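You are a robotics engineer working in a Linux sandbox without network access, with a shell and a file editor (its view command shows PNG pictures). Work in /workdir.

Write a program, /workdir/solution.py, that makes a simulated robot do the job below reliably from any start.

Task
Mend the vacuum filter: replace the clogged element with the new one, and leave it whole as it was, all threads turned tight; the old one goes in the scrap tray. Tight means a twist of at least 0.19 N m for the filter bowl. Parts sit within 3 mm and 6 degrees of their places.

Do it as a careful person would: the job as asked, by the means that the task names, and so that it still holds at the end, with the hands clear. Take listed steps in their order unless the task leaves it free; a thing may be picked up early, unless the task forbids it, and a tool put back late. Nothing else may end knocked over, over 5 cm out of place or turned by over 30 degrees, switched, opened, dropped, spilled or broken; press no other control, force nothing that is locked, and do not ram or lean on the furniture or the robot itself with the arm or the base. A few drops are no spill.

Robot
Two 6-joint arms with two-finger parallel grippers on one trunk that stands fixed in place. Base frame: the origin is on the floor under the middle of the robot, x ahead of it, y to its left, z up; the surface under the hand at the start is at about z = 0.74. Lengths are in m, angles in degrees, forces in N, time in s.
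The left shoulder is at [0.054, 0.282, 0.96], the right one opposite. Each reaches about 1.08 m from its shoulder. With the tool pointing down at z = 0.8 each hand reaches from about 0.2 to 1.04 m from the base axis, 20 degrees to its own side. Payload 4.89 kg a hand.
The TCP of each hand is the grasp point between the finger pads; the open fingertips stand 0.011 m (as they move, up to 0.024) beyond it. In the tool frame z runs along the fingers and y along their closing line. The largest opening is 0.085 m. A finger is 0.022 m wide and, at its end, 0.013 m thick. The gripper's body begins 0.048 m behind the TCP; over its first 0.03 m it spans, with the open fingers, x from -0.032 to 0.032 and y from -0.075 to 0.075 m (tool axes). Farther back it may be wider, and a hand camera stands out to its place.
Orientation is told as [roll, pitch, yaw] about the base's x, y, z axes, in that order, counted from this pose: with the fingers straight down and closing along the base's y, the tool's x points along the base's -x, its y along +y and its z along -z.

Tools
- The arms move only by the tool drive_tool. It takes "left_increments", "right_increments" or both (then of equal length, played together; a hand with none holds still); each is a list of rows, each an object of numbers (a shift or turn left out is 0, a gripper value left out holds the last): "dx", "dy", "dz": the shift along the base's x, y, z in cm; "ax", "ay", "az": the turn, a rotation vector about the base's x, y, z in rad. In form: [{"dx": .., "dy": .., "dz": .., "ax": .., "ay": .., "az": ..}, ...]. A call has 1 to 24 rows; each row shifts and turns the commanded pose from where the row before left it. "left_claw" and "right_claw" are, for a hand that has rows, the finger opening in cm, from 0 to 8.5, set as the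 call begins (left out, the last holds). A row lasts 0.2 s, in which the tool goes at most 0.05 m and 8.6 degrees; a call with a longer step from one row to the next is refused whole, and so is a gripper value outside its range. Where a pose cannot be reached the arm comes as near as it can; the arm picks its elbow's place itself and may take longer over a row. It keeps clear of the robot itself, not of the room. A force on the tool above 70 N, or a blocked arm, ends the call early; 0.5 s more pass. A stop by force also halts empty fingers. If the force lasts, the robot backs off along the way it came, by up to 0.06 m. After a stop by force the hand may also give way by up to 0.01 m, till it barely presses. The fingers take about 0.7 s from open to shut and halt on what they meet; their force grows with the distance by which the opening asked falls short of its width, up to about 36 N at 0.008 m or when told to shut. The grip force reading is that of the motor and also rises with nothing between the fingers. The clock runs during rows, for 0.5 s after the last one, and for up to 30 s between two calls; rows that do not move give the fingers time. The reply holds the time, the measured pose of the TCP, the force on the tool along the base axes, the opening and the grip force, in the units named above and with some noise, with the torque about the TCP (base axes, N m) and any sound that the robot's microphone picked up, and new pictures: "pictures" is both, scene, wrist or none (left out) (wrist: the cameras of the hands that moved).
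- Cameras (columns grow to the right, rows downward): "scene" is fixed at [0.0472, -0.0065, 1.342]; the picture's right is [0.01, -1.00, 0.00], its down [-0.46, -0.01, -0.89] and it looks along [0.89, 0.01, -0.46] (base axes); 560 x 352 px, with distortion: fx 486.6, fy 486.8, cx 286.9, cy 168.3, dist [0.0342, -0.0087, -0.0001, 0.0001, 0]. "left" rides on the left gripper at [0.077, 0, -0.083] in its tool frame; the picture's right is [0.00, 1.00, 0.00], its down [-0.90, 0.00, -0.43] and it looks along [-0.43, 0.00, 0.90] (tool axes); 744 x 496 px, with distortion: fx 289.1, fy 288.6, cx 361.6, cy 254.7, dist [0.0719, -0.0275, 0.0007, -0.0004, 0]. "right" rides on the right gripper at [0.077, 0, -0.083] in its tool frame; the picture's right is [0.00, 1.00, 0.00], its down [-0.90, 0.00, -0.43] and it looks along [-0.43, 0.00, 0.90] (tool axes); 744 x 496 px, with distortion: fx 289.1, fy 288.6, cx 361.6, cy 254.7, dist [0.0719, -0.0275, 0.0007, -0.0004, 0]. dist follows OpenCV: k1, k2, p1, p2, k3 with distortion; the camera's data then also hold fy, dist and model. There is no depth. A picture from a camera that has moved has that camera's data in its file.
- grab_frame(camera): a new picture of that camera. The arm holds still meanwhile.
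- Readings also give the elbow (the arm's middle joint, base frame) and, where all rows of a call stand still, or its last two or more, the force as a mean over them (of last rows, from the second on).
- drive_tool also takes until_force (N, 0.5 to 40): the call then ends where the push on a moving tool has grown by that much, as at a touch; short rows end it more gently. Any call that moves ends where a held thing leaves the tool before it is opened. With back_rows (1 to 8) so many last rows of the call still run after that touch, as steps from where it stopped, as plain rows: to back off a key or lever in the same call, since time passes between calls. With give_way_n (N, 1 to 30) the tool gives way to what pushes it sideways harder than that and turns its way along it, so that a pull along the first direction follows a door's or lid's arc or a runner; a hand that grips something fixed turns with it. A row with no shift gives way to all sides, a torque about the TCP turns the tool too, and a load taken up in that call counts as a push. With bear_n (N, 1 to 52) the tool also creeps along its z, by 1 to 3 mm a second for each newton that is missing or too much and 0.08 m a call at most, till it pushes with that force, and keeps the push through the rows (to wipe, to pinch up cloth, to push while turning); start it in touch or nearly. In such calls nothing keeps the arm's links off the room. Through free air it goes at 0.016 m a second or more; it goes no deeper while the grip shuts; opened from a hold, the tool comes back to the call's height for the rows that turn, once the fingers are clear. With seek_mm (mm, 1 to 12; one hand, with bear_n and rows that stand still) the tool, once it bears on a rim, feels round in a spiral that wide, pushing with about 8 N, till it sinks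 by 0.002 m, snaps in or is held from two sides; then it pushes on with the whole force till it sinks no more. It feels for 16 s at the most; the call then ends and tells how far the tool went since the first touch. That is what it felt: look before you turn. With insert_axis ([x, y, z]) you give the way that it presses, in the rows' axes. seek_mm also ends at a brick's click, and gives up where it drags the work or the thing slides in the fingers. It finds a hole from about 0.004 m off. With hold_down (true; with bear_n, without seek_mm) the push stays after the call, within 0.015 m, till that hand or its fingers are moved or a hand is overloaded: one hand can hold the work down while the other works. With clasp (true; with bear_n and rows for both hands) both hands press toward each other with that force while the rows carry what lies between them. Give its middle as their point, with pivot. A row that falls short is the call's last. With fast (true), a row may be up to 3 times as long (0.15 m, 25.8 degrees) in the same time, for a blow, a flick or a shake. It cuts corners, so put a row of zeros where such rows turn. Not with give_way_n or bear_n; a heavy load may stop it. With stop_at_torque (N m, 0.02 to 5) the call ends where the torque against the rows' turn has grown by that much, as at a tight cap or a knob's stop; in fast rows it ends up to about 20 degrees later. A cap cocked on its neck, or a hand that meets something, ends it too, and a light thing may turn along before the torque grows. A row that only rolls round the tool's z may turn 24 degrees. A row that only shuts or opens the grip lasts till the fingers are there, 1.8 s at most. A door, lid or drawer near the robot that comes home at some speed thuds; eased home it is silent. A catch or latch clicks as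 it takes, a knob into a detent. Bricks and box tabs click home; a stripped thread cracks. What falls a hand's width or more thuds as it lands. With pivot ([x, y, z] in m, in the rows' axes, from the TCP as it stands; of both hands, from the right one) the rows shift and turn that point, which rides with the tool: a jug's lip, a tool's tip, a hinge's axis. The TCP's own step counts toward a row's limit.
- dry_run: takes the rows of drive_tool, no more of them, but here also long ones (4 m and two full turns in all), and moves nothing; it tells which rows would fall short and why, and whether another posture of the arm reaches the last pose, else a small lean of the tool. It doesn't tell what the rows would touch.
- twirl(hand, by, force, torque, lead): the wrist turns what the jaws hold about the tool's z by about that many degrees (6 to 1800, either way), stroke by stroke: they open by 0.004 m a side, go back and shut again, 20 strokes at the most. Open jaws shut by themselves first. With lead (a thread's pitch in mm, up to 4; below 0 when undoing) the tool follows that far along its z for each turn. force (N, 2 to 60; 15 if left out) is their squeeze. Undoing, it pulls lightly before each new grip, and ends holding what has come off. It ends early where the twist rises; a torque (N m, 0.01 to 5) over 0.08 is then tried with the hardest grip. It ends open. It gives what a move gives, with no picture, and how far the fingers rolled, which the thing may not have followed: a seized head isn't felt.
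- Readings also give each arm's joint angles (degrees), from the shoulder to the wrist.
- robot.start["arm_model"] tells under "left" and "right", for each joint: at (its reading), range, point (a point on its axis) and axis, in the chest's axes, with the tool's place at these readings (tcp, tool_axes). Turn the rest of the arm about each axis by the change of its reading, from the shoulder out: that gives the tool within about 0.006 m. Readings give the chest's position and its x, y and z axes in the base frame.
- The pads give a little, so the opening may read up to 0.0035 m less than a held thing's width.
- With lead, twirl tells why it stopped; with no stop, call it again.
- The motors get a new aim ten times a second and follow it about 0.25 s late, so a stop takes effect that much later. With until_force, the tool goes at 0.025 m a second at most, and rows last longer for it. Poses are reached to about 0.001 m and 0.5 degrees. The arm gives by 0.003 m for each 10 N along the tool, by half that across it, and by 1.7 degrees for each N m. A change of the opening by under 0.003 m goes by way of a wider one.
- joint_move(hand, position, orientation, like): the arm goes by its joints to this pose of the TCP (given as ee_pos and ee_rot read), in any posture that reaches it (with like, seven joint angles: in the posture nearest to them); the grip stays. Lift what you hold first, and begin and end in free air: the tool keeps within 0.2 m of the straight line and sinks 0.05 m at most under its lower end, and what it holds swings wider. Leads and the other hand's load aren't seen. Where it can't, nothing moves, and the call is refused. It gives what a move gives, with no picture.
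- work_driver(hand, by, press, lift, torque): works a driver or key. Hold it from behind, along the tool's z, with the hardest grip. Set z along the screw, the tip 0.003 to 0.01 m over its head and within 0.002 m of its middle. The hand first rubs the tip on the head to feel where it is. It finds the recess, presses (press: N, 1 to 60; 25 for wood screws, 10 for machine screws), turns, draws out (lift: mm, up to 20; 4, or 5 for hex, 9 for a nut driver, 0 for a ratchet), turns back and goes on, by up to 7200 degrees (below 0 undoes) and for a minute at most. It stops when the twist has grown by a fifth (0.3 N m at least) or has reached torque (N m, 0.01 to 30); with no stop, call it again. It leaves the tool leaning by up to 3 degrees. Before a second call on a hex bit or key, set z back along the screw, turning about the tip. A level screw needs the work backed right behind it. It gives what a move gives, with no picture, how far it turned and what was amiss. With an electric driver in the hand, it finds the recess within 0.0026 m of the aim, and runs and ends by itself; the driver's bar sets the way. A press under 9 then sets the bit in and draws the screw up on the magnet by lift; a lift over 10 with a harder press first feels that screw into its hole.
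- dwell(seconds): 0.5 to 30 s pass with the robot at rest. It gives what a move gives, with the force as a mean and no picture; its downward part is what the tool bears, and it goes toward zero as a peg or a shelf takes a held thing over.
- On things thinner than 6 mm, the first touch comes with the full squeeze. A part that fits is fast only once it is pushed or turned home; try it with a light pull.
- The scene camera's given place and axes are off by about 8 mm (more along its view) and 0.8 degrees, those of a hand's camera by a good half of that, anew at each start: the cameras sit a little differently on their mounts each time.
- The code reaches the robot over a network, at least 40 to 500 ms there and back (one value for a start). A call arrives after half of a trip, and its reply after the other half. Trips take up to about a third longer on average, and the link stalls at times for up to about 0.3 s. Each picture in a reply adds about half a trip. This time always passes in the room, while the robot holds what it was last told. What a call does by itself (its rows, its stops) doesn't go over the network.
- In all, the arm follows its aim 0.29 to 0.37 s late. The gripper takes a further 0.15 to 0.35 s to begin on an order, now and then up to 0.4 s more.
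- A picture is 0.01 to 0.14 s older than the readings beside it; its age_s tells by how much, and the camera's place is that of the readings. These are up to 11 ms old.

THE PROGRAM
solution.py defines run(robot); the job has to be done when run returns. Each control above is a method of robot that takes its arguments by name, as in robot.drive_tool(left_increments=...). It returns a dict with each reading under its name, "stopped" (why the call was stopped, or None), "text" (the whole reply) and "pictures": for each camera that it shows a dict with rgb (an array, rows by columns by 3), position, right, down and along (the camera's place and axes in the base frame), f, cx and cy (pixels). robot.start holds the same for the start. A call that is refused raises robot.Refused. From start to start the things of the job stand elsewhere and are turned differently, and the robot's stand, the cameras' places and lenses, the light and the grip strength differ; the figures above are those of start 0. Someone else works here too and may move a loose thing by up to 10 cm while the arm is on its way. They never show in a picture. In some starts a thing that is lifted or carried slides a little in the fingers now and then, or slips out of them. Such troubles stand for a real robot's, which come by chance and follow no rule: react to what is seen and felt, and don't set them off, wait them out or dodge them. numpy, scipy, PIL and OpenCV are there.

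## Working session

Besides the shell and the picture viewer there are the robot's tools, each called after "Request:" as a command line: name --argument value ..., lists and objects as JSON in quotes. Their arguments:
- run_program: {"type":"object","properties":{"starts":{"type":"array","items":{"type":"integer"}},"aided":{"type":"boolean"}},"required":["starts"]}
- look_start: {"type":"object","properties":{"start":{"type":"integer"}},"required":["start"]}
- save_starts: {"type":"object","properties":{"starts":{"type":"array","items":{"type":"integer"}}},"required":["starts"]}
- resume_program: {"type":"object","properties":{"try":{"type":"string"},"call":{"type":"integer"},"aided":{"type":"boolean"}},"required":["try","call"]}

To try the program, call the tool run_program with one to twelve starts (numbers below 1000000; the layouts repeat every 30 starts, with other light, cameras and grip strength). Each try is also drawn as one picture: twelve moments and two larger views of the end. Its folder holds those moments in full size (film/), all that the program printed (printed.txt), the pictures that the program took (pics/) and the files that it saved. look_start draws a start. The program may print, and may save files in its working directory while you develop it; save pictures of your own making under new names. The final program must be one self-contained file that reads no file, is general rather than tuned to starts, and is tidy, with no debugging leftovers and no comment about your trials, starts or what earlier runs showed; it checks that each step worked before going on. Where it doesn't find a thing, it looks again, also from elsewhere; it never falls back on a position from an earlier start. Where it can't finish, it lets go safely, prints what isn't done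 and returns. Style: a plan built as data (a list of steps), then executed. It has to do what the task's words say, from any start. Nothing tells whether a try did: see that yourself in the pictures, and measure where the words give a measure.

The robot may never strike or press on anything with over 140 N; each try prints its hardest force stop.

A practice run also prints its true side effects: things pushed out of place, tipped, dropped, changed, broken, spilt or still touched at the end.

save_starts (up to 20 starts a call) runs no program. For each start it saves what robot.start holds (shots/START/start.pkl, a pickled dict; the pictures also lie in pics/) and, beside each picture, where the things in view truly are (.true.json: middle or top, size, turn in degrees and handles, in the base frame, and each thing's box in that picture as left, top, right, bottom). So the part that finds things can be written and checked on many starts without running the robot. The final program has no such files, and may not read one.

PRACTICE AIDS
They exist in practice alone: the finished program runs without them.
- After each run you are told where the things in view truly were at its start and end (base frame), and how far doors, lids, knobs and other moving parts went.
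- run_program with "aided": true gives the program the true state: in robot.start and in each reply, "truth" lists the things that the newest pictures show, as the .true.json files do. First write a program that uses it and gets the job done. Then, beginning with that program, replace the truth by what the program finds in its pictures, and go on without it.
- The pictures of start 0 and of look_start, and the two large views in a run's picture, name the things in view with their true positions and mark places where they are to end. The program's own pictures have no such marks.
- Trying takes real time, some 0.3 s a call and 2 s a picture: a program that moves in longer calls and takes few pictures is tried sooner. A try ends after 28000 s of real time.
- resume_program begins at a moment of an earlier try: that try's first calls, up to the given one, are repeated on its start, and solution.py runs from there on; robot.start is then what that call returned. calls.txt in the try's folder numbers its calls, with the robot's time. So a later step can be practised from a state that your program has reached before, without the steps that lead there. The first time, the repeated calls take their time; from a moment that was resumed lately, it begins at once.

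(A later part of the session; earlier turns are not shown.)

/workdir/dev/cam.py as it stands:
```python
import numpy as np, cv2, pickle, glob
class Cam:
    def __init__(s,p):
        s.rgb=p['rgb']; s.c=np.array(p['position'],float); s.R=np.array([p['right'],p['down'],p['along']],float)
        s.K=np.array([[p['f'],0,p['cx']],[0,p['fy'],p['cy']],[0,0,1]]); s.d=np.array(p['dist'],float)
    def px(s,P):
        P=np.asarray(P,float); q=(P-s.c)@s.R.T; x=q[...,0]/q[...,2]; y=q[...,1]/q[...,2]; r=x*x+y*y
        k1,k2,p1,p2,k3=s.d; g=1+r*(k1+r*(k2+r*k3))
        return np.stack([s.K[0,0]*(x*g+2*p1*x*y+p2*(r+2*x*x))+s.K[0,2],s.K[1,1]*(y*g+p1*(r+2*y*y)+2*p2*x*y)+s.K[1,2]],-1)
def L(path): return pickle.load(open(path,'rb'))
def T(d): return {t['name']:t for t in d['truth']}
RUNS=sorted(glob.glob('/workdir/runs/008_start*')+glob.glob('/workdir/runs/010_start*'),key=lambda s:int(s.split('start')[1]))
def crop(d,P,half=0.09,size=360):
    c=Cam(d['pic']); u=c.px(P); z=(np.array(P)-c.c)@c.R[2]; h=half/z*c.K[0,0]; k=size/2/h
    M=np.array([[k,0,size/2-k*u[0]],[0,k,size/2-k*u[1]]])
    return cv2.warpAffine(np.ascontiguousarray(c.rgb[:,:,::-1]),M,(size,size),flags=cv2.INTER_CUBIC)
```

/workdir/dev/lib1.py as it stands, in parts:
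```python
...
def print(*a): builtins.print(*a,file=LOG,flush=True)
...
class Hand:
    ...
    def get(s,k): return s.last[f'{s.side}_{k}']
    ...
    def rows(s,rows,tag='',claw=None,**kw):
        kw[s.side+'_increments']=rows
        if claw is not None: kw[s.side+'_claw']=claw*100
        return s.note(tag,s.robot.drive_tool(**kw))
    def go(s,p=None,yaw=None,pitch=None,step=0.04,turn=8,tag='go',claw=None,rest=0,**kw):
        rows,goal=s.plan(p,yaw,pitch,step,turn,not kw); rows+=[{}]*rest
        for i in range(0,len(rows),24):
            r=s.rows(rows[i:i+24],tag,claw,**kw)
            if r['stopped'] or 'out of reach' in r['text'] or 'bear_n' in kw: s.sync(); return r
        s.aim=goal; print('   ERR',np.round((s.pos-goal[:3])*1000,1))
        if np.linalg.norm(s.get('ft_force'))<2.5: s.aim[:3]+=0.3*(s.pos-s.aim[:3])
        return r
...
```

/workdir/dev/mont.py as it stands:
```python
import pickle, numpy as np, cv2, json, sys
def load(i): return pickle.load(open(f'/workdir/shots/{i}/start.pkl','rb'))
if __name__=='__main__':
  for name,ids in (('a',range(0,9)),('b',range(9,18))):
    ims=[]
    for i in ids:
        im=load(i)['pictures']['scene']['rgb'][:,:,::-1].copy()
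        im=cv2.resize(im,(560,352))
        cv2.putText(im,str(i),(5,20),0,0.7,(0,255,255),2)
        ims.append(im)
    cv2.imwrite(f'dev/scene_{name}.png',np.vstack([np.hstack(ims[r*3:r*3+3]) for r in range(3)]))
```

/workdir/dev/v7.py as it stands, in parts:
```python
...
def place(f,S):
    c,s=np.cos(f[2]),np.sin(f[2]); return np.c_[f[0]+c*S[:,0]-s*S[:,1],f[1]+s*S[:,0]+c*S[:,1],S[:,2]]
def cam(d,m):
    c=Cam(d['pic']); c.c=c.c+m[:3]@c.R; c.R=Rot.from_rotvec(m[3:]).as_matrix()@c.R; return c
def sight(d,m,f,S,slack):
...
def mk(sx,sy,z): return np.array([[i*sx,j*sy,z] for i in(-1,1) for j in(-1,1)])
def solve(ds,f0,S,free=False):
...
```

```bash
cd /workdir; cat > dev/v9.py <<'E'
import sys; sys.path.insert(0,'/workdir/dev')
from v7 import *
S=mk(0.038,0.058,0.747)
A=[]
for r in RUNS:
    gs=[g for g in sorted(glob.glob(r+'/*_right.pkl')) if any(t in g for t in ('cal','survey','spigot','old_right','new_in','_end','new_carried','old_up'))]
    ds=[L(g) for g in gs]
    t=T(L(glob.glob(r+'/08_cal*')[0]))['clogged element']; f0=np.array([*t['centre'][:2],np.radians(t['yaw']+90)])
    x,e,n,q=solve(ds,f0,S,False)
    P=place(x[6:9],S); B=[]
    for g,d in zip(gs,ds):
        o=sight(d,x[:6],x[6:9],S,0.003)
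        if len(o)<4 or 'survey' in g or '_end' in g: continue
        c=cam(d,x[:6]); s=least_squares(lambda t:(c.px(P-t)-[u for _,u,_ in o]).ravel(),np.zeros(3),x_scale=1e-3)
        z={'05':0.97,'06':.9,'07':.9,'08':.9}.get(g.split('/')[-1][:2]) or (0.9 if 'spigot' in g or 'new_in' in g else 0.88 if 'old_right' in g else 0.87 if 'old_up' in g else 0.865)
        dp=d['pic']['position']-(d['pos']+d['R']@[0.077,0,-0.083])
        B.append([*s.x,*(d['pos']-[*f0[:2],z]),*dp,d['pic']['age_s']])
        if r in RUNS[3:5]: print(g.split('/')[-1][:12].ljust(12),np.round(np.array(B[-1])*1000,1),np.round(np.abs(s.fun).max(),2))
    B=np.array(B); A.append(B-B.mean(0))
A=np.vstack(A)*1000
print(A.std(0)); 
for i in range(3): print('slope vs reading-cmd',np.polyfit(A[:,3+i],A[:,i],1)[0],np.corrcoef(A[:,3+i],A[:,i])[0,1],' vs pic-reading',np.corrcoef(A[:,6+i],A[:,i])[0,1])
E
python dev/v9.py
```

```text
05_cal_right [ 0.5  0.3 -2.4  0.6 -0.3 -0.6 -0.1 -0.1  1.6 39. ] 0.14
08_cal_right [ 0.7  1.1 -0.   1.4  0.8 -0.9 -1.4 -1.1 -0.5 29. ] 0.3
12_old_right [-0.9  0.1  1.3  1.   0.3 -1.1  0.7 -0.7 -1.3 55. ] 0.38
13_old_up_ri [-0.1 -0.6  1.1 -0.6  0.2  0.3  0.4 -0.2 -1.3 31. ] 0.26
16_spigot_ri [-0.9  0.6 -0.1 -1.  -1.9  0.5  1.1  0.7 -1.2 27. ] 0.35
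21_new_in_ri [-0.4 -0.1  0.1  0.5 -1.9  0.6  1.1  1.5 -1.  49. ] 0.2
05_cal_right [ 0.1  1.1 -0.7  0.6  0.1 -0.1  0.5 -1.1 -0.7 33. ] 0.24
08_cal_right [ 0.2  0.2  0.1  0.9 -0.7 -0.4 -0.  -0.5 -1.1 44. ] 0.28
12_old_right [-1.1 -0.2  0.4 -0.6  2.  -3.8  0.3 -1.8 -0.5 25. ] 0.42
13_old_up_ri [-0.6  0.4  0.8 -1.8 -1.5 -0.4  1.  -1.2 -1.6 55. ] 0.18
16_spigot_ri [ 0.2  0.2  0.4 -2.  -2.8  0.5  0.6 -0.7 -1.4 27. ] 0.18
20_new_carri [ 0.3  0.2 -0.6  0.  -3.9 -0.4  0.2  0.7  0.9 41. ] 0.3
21_new_in_ri [-0.  -0.5  0.5 -1.2  0.2 -0.6  0.5  0.1 -1.3 51. ] 0.16
[0.57138706 0.5765734  0.63991524 1.0652842  1.25359367 1.16559404
 0.76319175 0.8076297  0.84012525 8.51538285]
slope vs reading-cmd 0.09130690619445249 0.17023102604524293  vs pic-reading -0.687234806881491
slope vs reading-cmd 0.03473135904420733 0.07551338935440055  vs pic-reading -0.6954889360075028
slope vs reading-cmd -0.047012723520100004 -0.08563282610944659  vs pic-reading -0.6363894961512204
```

```bash
cd /workdir; cat > dev/e8.py <<'E'
def run(robot):
    h=Hand(robot,'right'); l=Hand(robot,'left')
    l.go([*l.aim[:2],1.12]); l.go([0.42,0.45,1.1],0,0)
    h.go([0.485,0,1.1],0,0); h.go([0.485,0,0.89],0,0)
    aim=np.zeros(3); out=[]
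    def mv(d,n=1,tag='',rest=0,**kw):
        nonlocal aim
        h.rows([dict(dx=d[0]*100/n,dy=d[1]*100/n,dz=d[2]*100/n)]*n+[{}]*rest,tag,**kw); aim=aim+d
        r=robot.grab_frame(camera='right')
        out.append(dict(tag=tag,aim=aim.copy(),pos=h.pos,pic=r['pictures']['right']))
    A=np.array
    for i in range(8): mv(A([0,0,0.04*(-1)**i]),1,'fast'); mv(A([0,0,0]),3,'still')
    for i in range(8): mv(A([0,0,0.04*(-1)**i]),8,'slow')
    for i in range(8): mv(A([0,0,0.01*(-1)**i]),1,'until',until_force=10)
    for i in range(8): mv(A([0.002*(-1)**i,0,0]),1,'small')
    for i in range(8): mv(A([0.0005*(-1)**(i//2),0,0]),1,'tiny')
    for i in range(8): mv(A([0,0.04*(-1)**i,0]),2,'side',rest=3)
    pickle.dump(out,open('out.pkl','wb'))
E
cat dev/lib1.py dev/e8.py > solution.py
```

```text
(no output)
```

Request:
run_program --starts '[8]'

```text
start 8: the program ran to its end; ended at 111 s after 116 calls; force stops 0; side effects: none; picture: runs/011_start8/film.png
truly, at the start (base frame, m): new element middle [0.447, -0.124, 0.766], turned 70.0 degrees; filter bowl middle [0.485, 0.0, 0.817], turned -90.0 degrees; clogged element middle [0.485, 0.0, 0.808], turned -90.0 degrees; scrap top [0.465, 0.235, 0.744], turned -90.0 degrees; scrap tray middle [0.465, 0.235, 0.757], turned -90.0 degrees; wet pulp pot middle [0.515, -0.34, 0.756], turned -103.0 degrees; filter leaflet middle [0.788, 0.012, 0.873], turned -97.0 degrees; white sensor block middle [0.715, -0.32, 0.749], turned 12.0 degrees
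truly, at the end (base frame, m): new element middle [0.447, -0.124, 0.766], turned 70.0 degrees; filter bowl middle [0.485, 0.0, 0.817], turned -90.0 degrees; clogged element middle [0.485, 0.0, 0.808], turned -90.0 degrees; scrap top [0.465, 0.235, 0.744], turned -90.0 degrees; scrap tray middle [0.465, 0.235, 0.757], turned -90.0 degrees; filter leaflet middle [0.788, 0.012, 0.873], turned -97.0 degrees; wet pulp pot middle [0.515, -0.34, 0.756], turned -103.0 degrees; white sensor block middle [0.715, -0.32, 0.749], turned 12.0 degrees
```

```bash
cd /workdir; cat > dev/v10.py <<'E'
import sys; sys.path.insert(0,'/workdir/dev')
from v7 import *
S=mk(0.038,0.058,0.747)
O=L('/workdir/runs/011_start8/out.pkl'); m=np.r_[.0027,.0074,.0034,np.radians([-.21,.22,.47])]; f=np.array([0.485,0,0]); P=place(f,S)
R=[]
for d in O:
    o=sight(d,m,f,S,0.008); c=cam(d,m); k=[k for k,_,_ in o]
    s=least_squares(lambda t:(c.px(P[k]-t)-[u for _,u,_ in o]).ravel(),np.zeros(3),x_scale=1e-3)
    true=d['pic']['position']+s.x
    R.append([*(true-d['aim']),*(d['pos']-true),*(-s.x),len(o)])
R=np.array(R); R[:,:9]=(R[:,:9]-R[:,:9].mean(0))*1000
for d,r in zip(O,R): print(d['tag'].ljust(6),'true-cmd',np.round(r[:3],1),'read-true',np.round(r[3:6],1),'pic-true',np.round(r[6:9],1),r[9])
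tags=np.array([d['tag'] for d in O])
for t in dict.fromkeys(tags): print(t,np.round(np.sqrt((R[tags==t,:9]**2).mean(0)),2))
E
python dev/v10.py
```

```text
fast   true-cmd [-0.3  0.8 -0. ] read-true [ 0.2 -0.4 -0.4] pic-true [ 0.7 -0.7  1.6] 4.0
still  true-cmd [-0.2  0.9 -0.2] read-true [ 0.2 -0.4 -0.3] pic-true [ 0.5 -0.8  1.6] 4.0
fast   true-cmd [ 1.4 -1.7  1.5] read-true [ 0.5 -0.8  0.2] pic-true [ 0.1  1.5 -0. ] 4.0
still  true-cmd [ 1.4 -1.8  1.7] read-true [ 0.4 -0.8 -0. ] pic-true [ 0.   1.7 -0.1] 4.0
fast   true-cmd [-0.3 -2.5 -1.2] read-true [-0.4  0.4  0. ] pic-true [0.3 0.  0. ] 4.0
still  true-cmd [-0.4 -2.5 -1.3] read-true [-0.2  0.4  0.2] pic-true [0.3 0.  0.2] 4.0
fast   true-cmd [-0.2 -0.8  2.4] read-true [-0.6  1.1 -1.1] pic-true [-0.5 -0.4 -0.4] 4.0
still  true-cmd [-0.2 -0.8  2.5] read-true [-0.7  1.  -1.2] pic-true [-0.5 -0.4 -0.4] 4.0
fast   true-cmd [ 1.3 -2.2  3.4] read-true [ 0.5 -0.1  0.5] pic-true [-1.4  0.7 -0.8] 4.0
still  true-cmd [ 1.2 -2.2  3.4] read-true [ 0.7 -0.1  0.6] pic-true [-1.2  0.7 -0.9] 4.0
fast   true-cmd [-0.5 -1.4  2. ] read-true [-0.2  0.7  0.4] pic-true [ 1.4  0.  -0. ] 4.0
still  true-cmd [-0.3 -1.4  2.1] read-true [-0.3  0.5  0.5] pic-true [1.2 0.  0.1] 4.0
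fast   true-cmd [ 0.7 -0.8  1.5] read-true [-0.3 -0.1  0.1] pic-true [-0.6 -0.7 -0. ] 4.0
still  true-cmd [ 0.7 -0.8  1.3] read-true [-0.3  0.1  0.4] pic-true [-0.6 -0.7 -0. ] 4.0
fast   true-cmd [ 0.6 -2.7  1.9] read-true [-0.7  1.4  0.3] pic-true [ 0.2 -0.4  0.6] 4.0
still  true-cmd [ 0.5 -2.7  2. ] read-true [-0.6  1.4  0.2] pic-true [ 0.4 -0.4  0.6] 4.0
slow   true-cmd [-0.   1.3 -2. ] read-true [ 0.4 -1.1 -0.7] pic-true [-0.1 -0.2  0.6] 4.0
slow   true-cmd [-0.  -0.3 -1.2] read-true [-1. -0.  1.] pic-true [ 0.   0.7 -0.8] 4.0
slow   true-cmd [-1.8  1.9 -1.4] read-true [-0.3  0.3 -0.9] pic-true [ 0.9  0.2 -0.8] 4.0
slow   true-cmd [-0.3 -0.3 -0.4] read-true [ 1.7 -0.9 -0.1] pic-true [-0.8 -1.3  0.6] 4.0
slow   true-cmd [ 0.4  0.6 -1.3] read-true [0.6 0.7 0.8] pic-true [ 1.1 -0.5  0.4] 4.0
slow   true-cmd [-0.4  1.  -0.7] read-true [-1.   0.   1.5] pic-true [ 0.4  0.6 -0.7] 4.0
slow   true-cmd [-0.4  0.7 -1. ] read-true [-0.2 -0.2  0. ] pic-true [-0.5  1.   0.4] 4.0
slow   true-cmd [-0.1  1.2 -0.4] read-true [-0.5  0.3 -0.2] pic-true [-0.8  0.1 -0.2] 4.0
until  true-cmd [ 0.2  1.2 -0.7] read-true [-0.  -0.1 -0.9] pic-true [ 0.8  0.2 -0.4] 4.0
until  true-cmd [ 0.4  1.4 -0.7] read-true [ 0.8 -0.7  0.3] pic-true [-0.4 -1.8  0.3] 4.0
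until  true-cmd [ 1.2  1.9 -0.6] read-true [-0.6 -0.5 -0.1] pic-true [-0.6  0.1 -0.2] 4.0
until  true-cmd [ 1.1  0.4 -1.1] read-true [ 0.7  0.3 -0.2] pic-true [ 0.8 -0.2 -1.5] 4.0
until  true-cmd [ 1.1  0.5 -1.5] read-true [-0.1  0.4  0.3] pic-true [-0.  -0.2 -0.6] 4.0
until  true-cmd [-0.   0.1 -1.9] read-true [ 0.3 -1.  -0.5] pic-true [0.3 0.1 0.4] 4.0
until  true-cmd [ 0.3  0.  -0.6] read-true [-0.2 -1.  -0.5] pic-true [-0.8 -0.4  0. ] 4.0
until  true-cmd [ 0.8 -0.7  0.1] read-true [ 0.2 -0.2  0.2] pic-true [-0.  -0.5 -0.2] 4.0
small  true-cmd [-0.3  0.1  0. ] read-true [-0.3 -0.7 -0.4] pic-true [ 1.4 -0.5 -0.1] 4.0
small  true-cmd [-0.2  0.9 -0.1] read-true [ 0.1 -0.9 -0.3] pic-true [-0.8 -0.2  0.2] 4.0
small  true-cmd [-0.3 -0.1 -1.1] read-true [0.2 0.7 0.1] pic-true [-1.   0.6 -0.4] 4.0
small  true-cmd [-0.3 -0.3  0.4] read-true [-0.5 -0.3 -0.9] pic-true [-0.8 -0.2 -0.2] 4.0
small  true-cmd [ 0.5 -0.4 -0.3] read-true [1.1 0.6 0.6] pic-true [ 0.8  0.9 -0.4] 4.0
small  true-cmd [ 0.2  0.7 -0.4] read-true [ 0.8 -1.1 -0.2] pic-true [-0.4  0.5 -0. ] 4.0
small  true-cmd [-0.4  0.3 -0.6] read-true [-0.3  0.3 -0.3] pic-true [-0.5  0.7 -0.1] 4.0
small  true-cmd [-0.7  0.   0.3] read-true [ 1.1 -1.   0.2] pic-true [-0.3  0.2 -0.2] 4.0
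tiny   true-cmd [-0.2  0.5  0.1] read-true [-1.3  0.9  0.7] pic-true [ 0.  -0.8 -0.5] 4.0
tiny   true-cmd [-0.2 -0.5  0.4] read-true [-0.1 -0.  -0.4] pic-true [-0.2  0.1  0.7] 4.0
tiny   true-cmd [-0.1  0.5 -0.6] read-true [-0.3 -0.  -0.3] pic-true [-1.1 -0.3 -0.1] 4.0
tiny   true-cmd [ 0.4  0.5 -0.5] read-true [-0.3 -0.  -0.4] pic-true [-1.1 -0.3 -0.2] 4.0
tiny   true-cmd [ 0.8  1.3 -1.5] read-true [-0.5  0.2 -0.3] pic-true [-0.1  0.2  0.7] 4.0
tiny   true-cmd [ 0.3  0.2 -0.8] read-true [ 0.1 -0.5  0.3] pic-true [ 0.3  0.  -0.1] 4.0
tiny   true-cmd [ 0.3 -0.6 -1.9] read-true [0.3 0.5 1. ] pic-true [-0.2  0.4  1.3] 4.0
tiny   true-cmd [-1. -0. -2.] read-true [0.2 0.4 0.1] pic-true [-0.3 -0.6  0.8] 4.0
side   true-cmd [-0.6  2.6 -0.6] read-true [0.3 0.1 0.2] pic-true [-0.2 -0.5  0.3] 4.0
side   true-cmd [-1.1  1.2  0.8] read-true [ 0.3 -0.1 -0.6] pic-true [ 0.1  0.  -0.5] 4.0
side   true-cmd [-0.1 -0.2  1.6] read-true [-0.6  1.  -0.7] pic-true [1.2 0.4 0.8] 4.0
side   true-cmd [-0.5  0.7  0.1] read-true [-0.1 -1.4  0.4] pic-true [ 0.8 -1.  -0.1] 4.0
side   true-cmd [-0.9  1.8  0.2] read-true [0.9 0.2 0.4] pic-true [ 0.7  0.4 -0.7] 4.0
side   true-cmd [-1.  -0.   0.1] read-true [-0.2  0.6 -0.5] pic-true [ 1.1 -0.3 -0.9] 4.0
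side   true-cmd [-1.6  1.2  0.2] read-true [-0.4  0.6  0.8] pic-true [ 0.1  1.4 -0.1] 4.0
side   true-cmd [-0.7  1.2 -1.5] read-true [ 0.4 -0.   0.5] pic-true [-0.1  0.6  0.8] 4.0
fast [0.78 1.76 1.98 0.46 0.76 0.5  0.8  0.7  0.69]
still [0.74 1.79 2.01 0.47 0.72 0.55 0.72 0.76 0.7 ]
slow [0.67 1.03 1.17 0.84 0.58 0.83 0.67 0.7  0.59]
until [0.77 1.01 1.04 0.45 0.62 0.45 0.57 0.69 0.63]
small [0.38 0.45 0.52 0.67 0.76 0.45 0.81 0.53 0.24]
tiny [0.52 0.63 1.19 0.52 0.44 0.53 0.6  0.43 0.66]
side [0.93 1.36 0.86 0.45 0.67 0.52 0.7  0.72 0.61]
```

```bash
cd /workdir
python - <<'E'
import sys; sys.path.insert(0,'dev')
from mont import load
import pprint
for i in (0,8,13):
    s=load(i); 
    if i==0: pprint.pprint(s['arm_model'],width=200); print([k for k in s]); print({k:v for k,v in s['pictures']['right'].items() if k!='rgb'})
    print(s['chest position'],s['right_ee_pos'],s['right_ee_rot'],s['left_ee_pos'],s['arm_model']['right']['joints'][0] if 'joints' in s['arm_model']['right'] else '')
import numpy as np
for i in range(20):
    s=load(i); p=s['pictures']['right']; print(i,np.round(s['right_ee_pos'],2),s['right_ee_rot'],np.round(s['left_ee_pos'],2),s['left_ee_rot'],p['f'],p['cx'],p['cy'],np.round(p['position']-s['right_ee_pos'],3),p['rgb'].shape, s['right_finger_gap'])
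E
```

```text
Traceback (most recent call last):
  File "<stdin>", line 6, in <module>
KeyError: 'arm_model'
```

```bash
cd /workdir; python - <<'E'
import sys; sys.path.insert(0,'dev')
from mont import load
import pprint
s=load(0); print([k for k in s]);print({k:v for k,v in s['pictures']['right'].items() if k!='rgb'})
import numpy as np
for i in range(20):
    s=load(i); p=s['pictures']['right']; print(i,np.round(s['right_ee_pos'],2),s['right_ee_rot'],np.round(s['left_ee_pos'],2),s['left_ee_rot'],p['f'],p['cx'],p['cy'],np.round(p['position']-s['right_ee_pos'],3),p['rgb'].shape, s['right_finger_gap'])
E
grep -rl "arm_model\|tool_axes" runs/*/printed.txt runs/*/log.txt dev/*.py 2>/dev/null; ls runs/002_start2 | head -30
```

```text
['stopped', 'text', 'clock', 'left_ee_pos', 'left_ee_rot', 'left_ft_force', 'left_moment', 'left_finger_gap', 'left_grasp_force', 'left_joint angles', 'left_elbow', 'right_ee_pos', 'right_ee_rot', 'right_ft_force', 'right_moment', 'right_finger_gap', 'right_grasp_force', 'right_joint angles', 'right_elbow', 'chest position', 'chest axes', 'pictures']
{'position': array([ 0.4938, -0.2518,  1.1412]), 'right': array([ 1.3e-03,  1.0e+00, -5.0e-04]), 'down': array([ 9.025e-01, -9.000e-04,  4.305e-01]), 'along': array([ 0.4305, -0.0011, -0.9025]), 'f': 289.1, 'cx': 361.6, 'cy': 254.7, 'fy': 288.6, 'dist': array([ 0.0719, -0.0275,  0.0007, -0.0004,  0.    ]), 'model': 'radial', 'age_s': 0.025}
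0 [ 0.57 -0.25  1.06] [-0.1, -0.1, 0.0] [0.62 0.26 1.12] [0.0, 0.0, -0.1] 289.1 361.6 254.7 [-0.078  0.001  0.083] (496, 744, 3) 0.0852
1 [ 0.53 -0.19  1.11] [0.0, -0.1, -0.1] [0.55 0.26 1.12] [0.1, 0.1, 0.0] 289.1 361.6 254.7 [-0.077 -0.001  0.083] (496, 744, 3) 0.0856
2 [ 0.56 -0.06  1.09] [0.0, 0.0, 0.0] [0.56 0.41 1.14] [0.1, -0.1, 0.0] 289.1 361.6 254.7 [-0.077  0.001  0.081] (496, 744, 3) 0.085
3 [ 0.51 -0.22  1.09] [0.1, 0.1, 0.0] [0.51 0.23 1.14] [0.0, 0.0, -0.1] 289.1 361.6 254.7 [-0.075  0.     0.08 ] (496, 744, 3) 0.0853
4 [ 0.63 -0.24  1.04] [0.0, 0.0, 0.0] [0.52 0.2  1.13] [0.0, 0.0, 0.0] 289.1 361.6 254.7 [-0.077  0.     0.083] (496, 744, 3) 0.0853
5 [ 0.58 -0.34  1.05] [0.0, -0.1, 0.0] [0.55 0.12 1.07] [-0.1, 0.1, 0.1] 289.1 361.6 254.7 [-0.077  0.     0.083] (496, 744, 3) 0.085
6 [ 0.62 -0.27  1.03] [0.0, -0.1, 0.0] [0.58 0.14 1.12] [0.0, -0.1, 0.0] 289.1 361.6 254.7 [-0.076  0.001  0.082] (496, 744, 3) 0.0851
7 [ 0.66 -0.25  1.07] [0.1, 0.0, 0.0] [0.51 0.24 1.08] [0.0, 0.0, 0.0] 289.1 361.6 254.7 [-0.076  0.     0.082] (496, 744, 3) 0.085
8 [ 0.54 -0.16  1.07] [0.0, 0.1, 0.0] [0.59 0.22 1.08] [0.0, 0.0, 0.0] 289.1 361.6 254.7 [-0.079 -0.     0.081] (496, 744, 3) 0.0852
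9 [ 0.63 -0.32  1.04] [-0.1, 0.0, 0.0] [0.63 0.28 1.1 ] [0.0, 0.1, 0.0] 289.1 361.6 254.7 [-0.078  0.     0.083] (496, 744, 3) 0.0853
10 [ 0.63 -0.27  1.08] [0.0, 0.0, 0.0] [0.58 0.23 1.03] [0.0, -0.1, 0.1] 289.1 361.6 254.7 [-0.076  0.001  0.082] (496, 744, 3) 0.0852
11 [ 0.54 -0.36  1.13] [-0.1, 0.0, 0.0] [0.53 0.17 1.08] [0.0, 0.0, 0.1] 289.1 361.6 254.7 [-0.078 -0.     0.083] (496, 744, 3) 0.0851
12 [ 0.6  -0.42  1.04] [0.1, 0.0, 0.0] [0.54 0.15 1.1 ] [0.0, 0.1, 0.0] 289.1 361.6 254.7 [-0.077  0.     0.082] (496, 744, 3) 0.0855
13 [ 0.58 -0.22  1.1 ] [0.0, 0.1, 0.0] [0.54 0.27 1.06] [0.0, -0.1, -0.1] 289.1 361.6 254.7 [-0.078  0.     0.083] (496, 744, 3) 0.0854
14 [ 0.51 -0.23  1.09] [0.0, 0.0, 0.0] [0.51 0.22 1.13] [0.0, 0.0, 0.0] 289.1 361.6 254.7 [-0.079  0.001  0.082] (496, 744, 3) 0.0853
15 [ 0.6  -0.31  1.14] [0.0, 0.1, 0.1] [0.52 0.2  1.1 ] [0.0, 0.0, -0.1] 289.1 361.6 254.7 [-0.076 -0.001  0.083] (496, 744, 3) 0.0853
16 [ 0.63 -0.27  1.06] [0.0, 0.0, 0.0] [0.52 0.2  1.05] [0.0, 0.0, 0.0] 289.1 361.6 254.7 [-0.078 -0.     0.083] (496, 744, 3) 0.0853
17 [ 0.59 -0.15  1.12] [-0.1, 0.1, 0.0] [0.53 0.26 1.04] [0.0, 0.0, 0.0] 289.1 361.6 254.7 [-0.077 -0.     0.085] (496, 744, 3) 0.0851
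18 [ 0.64 -0.18  1.07] [0.0, 0.0, 0.1] [0.56 0.28 1.05] [0.0, 0.0, 0.0] 289.1 361.6 254.7 [-0.076 -0.001  0.081] (496, 744, 3) 0.0852
19 [ 0.5  -0.26  1.07] [0.1, 0.0, 0.0] [0.58 0.29 1.08] [0.1, 0.1, -0.1] 289.1 361.6 254.7 [-0.076 -0.001  0.082] (496, 744, 3) 0.0853
runs/002_start2/printed.txt
dev/e1.py
above.pkl
calls.txt
elem.pkl
film
film.png
leaflet.pkl
pics
printed.txt
side.pkl
solution.py
top.pkl
```

```bash
cd /workdir; grep -n "tool_axes" runs/002_start2/printed.txt | cut -c1-2500; grep -h "^\[go\]" runs/010_start8/log.txt | head -3; python - <<'E'
import sys; sys.path.insert(0,'dev')
from mont import load
import json,glob
for i in range(20):
    T={}
    for g in glob.glob(f'/workdir/shots/{i}/pics/*.true.json'):
        j=json.load(open(g)); j=j['things'] if isinstance(j,dict) else j
        T.update({t['name']:t for t in j})
    print(i,' | '.join(f"{n[-8:]} {t['centre'][0]:.3f},{t['centre'][1]:.3f},{t['yaw']:.0f}" for n,t in sorted(T.items()) if 'centre' in t and n!='filter bowl'), T.get('filter leaflet',{}).get('size'))
E
```

```text
2:{'left': {'at': [-14.34, -0.85, 0.0, 91.96, 91.11, 90.0, -14.35], 'range': [[-170.0, 170.0], [-95.0, 112.0], [0.0, 0.0], [2.0, 164.0], [-66.0, 273.0], [-170.0, 170.0], [-175.0, 175.0]], 'point': [[0.06, 0.42, 0.0], [0.0942, 0.2863, 0.0], [0.0942, 0.2863, 0.0], [0.0556, 0.4117, 0.425], [0.4353, 0.5088, 0.4174], [0.4668, 0.3857, 0.4174], [0.5637, 0.4105, 0.3174]], 'axis': [[0.0, 0.0, -1.0], [-0.2478, 0.9688, 0.0], [0.0, 0.0, 0.0], [-0.2478, 0.9688, 0.0], [0.2478, -0.9688, 0.0], [0.9688, 0.2478, 0.0001], [-0.0001, 0.0, 1.0]], 'slides': [False, False, False, False, False, False, False], 'tcp': [0.5637, 0.4105, 0.1753], 'tool_axes': [[-1.0, 0.0, -0.0001], [0.0, 1.0, 0.0], [0.0001, 0.0, -1.0]]}, 'right': {'at': [23.19, 14.79, 0.0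, 81.38, 96.21, 90.01, 23.18], 'range': [[-170.0, 170.0], [-95.0, 112.0], [0.0, 0.0], [2.0, 164.0], [-66.0, 273.0], [-170.0, 170.0], [-175.0, 175.0]], 'point': [[0.06, -0.42, 0.0], [0.0057, -0.2932, 0.0], [0.0057, -0.2932, 0.0], [0.157, -0.3708, 0.4109], [0.5152, -0.2174, 0.3688], [0.4652, -0.1006, 0.3688], [0.5572, -0.0612, 0.2688]], 'axis': [[0.0, 0.0, 1.0], [-0.3938, 0.9192, 0.0], [0.0, 0.0, 0.0], [-0.3938, 0.9192, 0.0], [0.3938, -0.9192, 0.0], [-0.9192, -0.3938, -0.0006], [0.0007, 0.0001, -1.0]], 'slides': [False, False, False, False, False, False, False], 'tcp': [0.5573, -0.0612, 0.1268], 'tool_axes': [[-1.0, -0.0002, -0.0007], [-0.0002, 1.0, 0.0001], [0.0007, 0.0001, -1.0]]}}
[go] t=1.5 p=[0.597, 0.2213, 1.1175] r=[0.0, 0.0, 0.0] F=[-0.2, -1.0, -0.1] M=[-0.01, 0.05, 0.01] gap=0.085 g=0.1
[go] t=3.1 p=[0.5377, -0.155, 1.1219] r=[0.0, 0.1, 0.0] F=[0.2, -0.8, -0.3] M=[0.04, 0.02, -0.01] gap=0.0852 g=0.1
[go] t=5.2 p=[0.7201, 0.2205, 1.0985] r=[-0.1, 9.7, 0.0] F=[0.1, 0.6, 0.2] M=[-0.01, -0.05, -0.02] gap=0.085 g=0.1
0  element 0.767,-0.060,-135 |  element 0.878,-0.087,84 | pulp pot 0.548,-0.322,-148 | or block 0.703,-0.449,-33 None
1  element 0.385,0.000,-90 |  leaflet 0.575,0.006,-80 |  element 0.335,-0.189,-168 | rap tray 0.365,0.235,-90 | pulp pot 0.415,-0.340,-103 | or block 0.615,-0.320,12 [0.42, 0.193, 0.265]
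2  element 0.485,0.100,-90 |  leaflet 0.762,0.065,-91 |  element 0.600,-0.012,106 | rap tray 0.465,0.335,-90 | pulp pot 0.515,-0.240,-103 | or block 0.715,-0.220,12 [0.42, 0.193, 0.265]
3  element 0.767,-0.060,-135 |  element 0.638,-0.107,88 | pulp pot 0.548,-0.322,-148 None
4  element 0.385,0.000,-90 |  leaflet 0.567,-0.023,-95 |  element 0.285,-0.220,157 | nt brush 0.805,-0.420,-110 | rap tray 0.365,0.235,-90 | pulp pot 0.415,-0.340,-103 | or block 0.615,-0.320,12 [0.42, 0.193, 0.265]
5  element 0.385,-0.100,-90 |  leaflet 0.701,-0.101,-97 |  element 0.512,-0.146,146 | nt brush 0.805,-0.520,-110 | rap tray 0.365,0.135,-90 | pulp pot 0.415,-0.440,-103 | or block 0.615,-0.420,12 [0.42, 0.193, 0.265]
6  element 0.435,-0.100,-90 |  leaflet 0.681,-0.014,-101 |  element 0.397,0.014,-93 | nt brush 0.855,-0.520,-110 | rap tray 0.415,0.135,-90 | pulp pot 0.465,-0.440,-103 | or block 0.665,-0.420,12 [0.42, 0.193, 0.265]
7  element 0.435,0.000,-90 |  leaflet 0.639,0.008,-88 |  element 0.439,-0.216,-74 | nt brush 0.855,-0.420,-110 | rap tray 0.415,0.235,-90 | pulp pot 0.465,-0.340,-103 | or block 0.665,-0.320,12 [0.42, 0.193, 0.265]
8  element 0.485,0.000,-90 |  leaflet 0.788,0.012,-97 |  element 0.447,-0.124,70 | rap tray 0.465,0.235,-90 | pulp pot 0.515,-0.340,-103 | or block 0.715,-0.320,12 [0.42, 0.193, 0.265]
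9  element 0.435,-0.050,-90 |  leaflet 0.660,0.022,-104 | nt brush 0.855,-0.470,-110 | rap tray 0.415,0.185,-90 | pulp pot 0.465,-0.390,-103 | or block 0.665,-0.370,12 [0.42, 0.193, 0.265]
10  element 0.435,-0.050,-90 |  leaflet 0.719,0.061,-83 |  element 0.475,-0.199,-93 | nt brush 0.855,-0.470,-110 | rap tray 0.415,0.185,-90 | pulp pot 0.465,-0.390,-103 | or block 0.665,-0.370,12 [0.42, 0.193, 0.265]
11  element 0.485,-0.100,-90 |  leaflet 0.701,-0.042,-82 |  element 0.462,-0.257,-109 | rap tray 0.465,0.135,-90 | pulp pot 0.515,-0.440,-103 | or block 0.715,-0.420,12 [0.42, 0.193, 0.265]
12  element 0.385,-0.050,-90 |  leaflet 0.574,0.014,-95 |  element 0.418,-0.319,177 | nt brush 0.805,-0.470,-110 | rap tray 0.365,0.185,-90 | pulp pot 0.415,-0.390,-103 | or block 0.615,-0.370,12 [0.42, 0.193, 0.265]
13  element 0.385,0.050,-90 |  leaflet 0.580,0.098,-87 |  element 0.353,-0.219,97 | nt brush 0.805,-0.370,-110 | rap tray 0.365,0.285,-90 | pulp pot 0.415,-0.290,-103 | or block 0.615,-0.270,12 [0.42, 0.193, 0.265]
14  element 0.385,0.000,-90 |  leaflet 0.646,-0.012,-90 |  element 0.419,-0.226,-153 | rap tray 0.365,0.235,-90 | pulp pot 0.415,-0.340,-103 | or block 0.615,-0.320,12 [0.42, 0.193, 0.265]
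15  element 0.435,-0.050,-90 |  leaflet 0.709,-0.039,-89 |  element 0.524,-0.162,-156 | rap tray 0.415,0.185,-90 | pulp pot 0.465,-0.390,-103 | or block 0.665,-0.370,12 [0.42, 0.193, 0.265]
16  element 0.767,-0.060,-135 |  leaflet 0.957,-0.331,-128 |  element 0.903,-0.057,79 | pulp pot 0.548,-0.322,-148 | or block 0.703,-0.449,-33 [0.42, 0.193, 0.265]
17  element 0.385,0.050,-90 |  leaflet 0.579,0.164,-86 | rap tray 0.365,0.285,-90 | pulp pot 0.415,-0.290,-103 | or block 0.615,-0.270,12 [0.42, 0.193, 0.265]
18  element 0.435,0.000,-90 |  leaflet 0.691,-0.014,-96 |  element 0.514,-0.029,-130 | rap tray 0.415,0.235,-90 | pulp pot 0.465,-0.340,-103 | or block 0.665,-0.320,12 [0.42, 0.193, 0.265]
19  element 0.385,0.000,-90 |  leaflet 0.592,0.117,-93 |  element 0.384,-0.258,-16 | rap tray 0.365,0.235,-90 | pulp pot 0.415,-0.340,-103 | or block 0.615,-0.320,12 [0.42, 0.193, 0.265]
```

```bash
cd /workdir; cat > dev/v11.py <<'E'
import sys; sys.path.insert(0,'/workdir/dev')
from v7 import *
S=mk(0.038,0.058,0.7455)
def feats(rgb):
    l=np.log(cv2.GaussianBlur(rgb.astype(np.float32),(0,0),1.0)+6)
    return np.dstack([l.mean(2), l[...,0]-l[...,1], l[...,2]-l[...,1]])
def tint(F):
    u,v=F[...,1],F[...,2]; gr=-(u+v)/2
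    H,ue,ve=np.histogram2d(u.ravel(),v.ravel(),bins=100,range=[[-.6,.4],[-.6,.4]],weights=((gr>np.percentile(gr,70))).ravel())
    H=cv2.GaussianBlur(H,(0,0),1.5); i,j=np.unravel_index(H.argmax(),H.shape)
    m=(abs(u-ue[i]-.005)<.03)&(abs(v-ve[j]-.005)<.03)
    return np.array([np.median(F[...,0][m]),ue[i]+.005,ve[j]+.005])
M={}; out={}
for r in RUNS:
    gs=[g for g in sorted(glob.glob(r+'/*_right.pkl')) if any(t in g for t in ('cal','survey','spigot','old_right','new_in','_end'))]
    t=T(L(glob.glob(r+'/08_cal*')[0]))['clogged element']; f0=np.array([*t['centre'][:2],np.radians(t['yaw']+90)])
    x,e,n,q=solve([L(g) for g in gs],f0,S,False); M[r]=x
    def samp(name,tag,fn):
        g=sorted(glob.glob(r+'/*'+tag+'*'))
        if not g: return
        d=L(g[-1]); c=cam(d,x[:6]); F=feats(d['pic']['rgb']); 
        try: P=fn(T(d),c)
        except KeyError: return
        u=np.round(c.px(P)).astype(int); u=u[(u[:,0]>=0)&(u[:,0]<744)&(u[:,1]>=0)&(u[:,1]<310)]
        if len(u): out.setdefault(name,[]).append(np.median(F[u[:,1],u[:,0]],0)-tint(F))
    A=np.linspace(0,6.28,30); ring=np.c_[np.cos(A),np.sin(A),0*A]
    def side(t,c,n,h,r,sg=1):
        p=np.array(t[n]['centre']); e=c.c-p; a=np.arctan2(e[1],e[0])+np.linspace(-.7,.7,15)+(sg<0)*np.pi; return p+np.c_[r*np.cos(a),r*np.sin(a),0*a+h]
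    samp('cap','new_right',lambda t,c: t['new element']['centre']+ring*0.011+[0,0,.026])
    samp('newpleat','new_right',lambda t,c: side(t,c,'new element',0,.015))
    samp('newpleat_in','new_in_right',lambda t,c: side(t,c,'new element',0.005,.015))
    samp('oldpleat','old_right',lambda t,c: side(t,c,'clogged element',0.005,.015))
    samp('oldpleat_tray','old_down_right',lambda t,c: side(t,c,'clogged element',0.005,.015))
    samp('cap_tray','old_down_right',lambda t,c: t['clogged element']['centre']+ring*0.011+[0,0,.026])
    samp('collar_near','bowl_right',lambda t,c: side(t,c,'filter bowl',-.028,.0285))
    samp('collar_far','bowl_right',lambda t,c: side(t,c,'filter bowl',-.025,.025,-1))
    samp('hole','bowl_right',lambda t,c: t['filter bowl']['centre']+ring*0.005+[0,0,-.03])
    samp('glass','bowl_right',lambda t,c: side(t,c,'filter bowl',.015,.027,-1))
    samp('blue','04_survey',lambda t,c: place(x[6:9],mk(.028,.028,.782)))
    samp('brass','04_survey',lambda t,c: place(x[6:9],mk(.002,.058,.772)))
    samp('plate','04_survey',lambda t,c: place(x[6:9],mk(.022,.062,.745)))
    samp('red','04_survey',lambda t,c: t['scrap tray']['centre']+ring*0.03)
    samp('pot','04_survey',lambda t,c: t['wet pulp pot']['centre']+ring*0.02+[0,0,.016])
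    samp('leaflet','03_survey',lambda t,c: place([*t['filter leaflet']['centre'][:2],np.radians(t['filter leaflet']['yaw']+90)],np.c_[np.full(20,-.09),np.linspace(-.2,.2,20),np.full(20,.752)]))
pickle.dump(M,open('/workdir/dev/mounts.pkl','wb'))
for k,v in out.items():
    v=np.array(v); print(k.ljust(14),len(v),'med',np.round(np.median(v,0),2),'min',np.round(v.min(0),2),'max',np.round(v.max(0),2))
E
python dev/v11.py
```

```text
cap            14 med [-0.79  0.15  0.1 ] min [-0.96  0.14  0.08] max [-0.57  0.16  0.11]
newpleat       14 med [-0.49  0.15  0.02] min [-0.57  0.13 -0.  ] max [-0.26  0.17  0.03]
newpleat_in    13 med [-0.53  0.18  0.02] min [-0.78  0.17 -0.01] max [-0.34  0.21  0.07]
collar_near    14 med [-1.28  0.03 -0.01] min [-1.6  -0.01 -0.02] max [-0.72  0.07  0.23]
collar_far     14 med [-0.44  0.14  0.1 ] min [-0.56  0.01  0.  ] max [-0.17  0.15  0.12]
hole           14 med [-0.25  0.08  0.07] min [-0.93  0.02  0.  ] max [-0.18  0.25  0.07]
glass          13 med [0.11 0.03 0.05] min [-0.18  0.01  0.01] max [0.18 0.04 0.06]
pot            14 med [ 0.24  0.2  -0.01] min [ 0.1   0.18 -0.02] max [0.47 0.21 0.01]
leaflet        14 med [0.63 0.16 0.06] min [0.38 0.14 0.05] max [0.76 0.17 0.07]
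oldpleat       12 med [-1.41  0.54 -0.47] min [-1.65  0.24 -0.51] max [-1.    0.57  0.01]
oldpleat_tray  12 med [-1.7   1.1  -0.43] min [-1.93  0.27 -0.53] max [-0.95  1.59 -0.01]
cap_tray       11 med [-1.03  0.17  0.09] min [-1.14  0.15  0.08] max [-0.91  0.22  0.1 ]
blue           12 med [ 0.29 -0.42  0.64] min [ 0.03 -0.46  0.58] max [ 0.45 -0.35  0.66]
brass          12 med [ 0.17  0.28 -0.31] min [ 0.02  0.21 -0.57] max [ 0.47  0.35 -0.14]
plate          12 med [0.92 0.12 0.12] min [0.61 0.01 0.1 ] max [1.06 0.16 0.21]
red            9 med [0.12 0.85 0.05] min [0.06 0.82 0.04] max [0.22 0.88 0.06]
```

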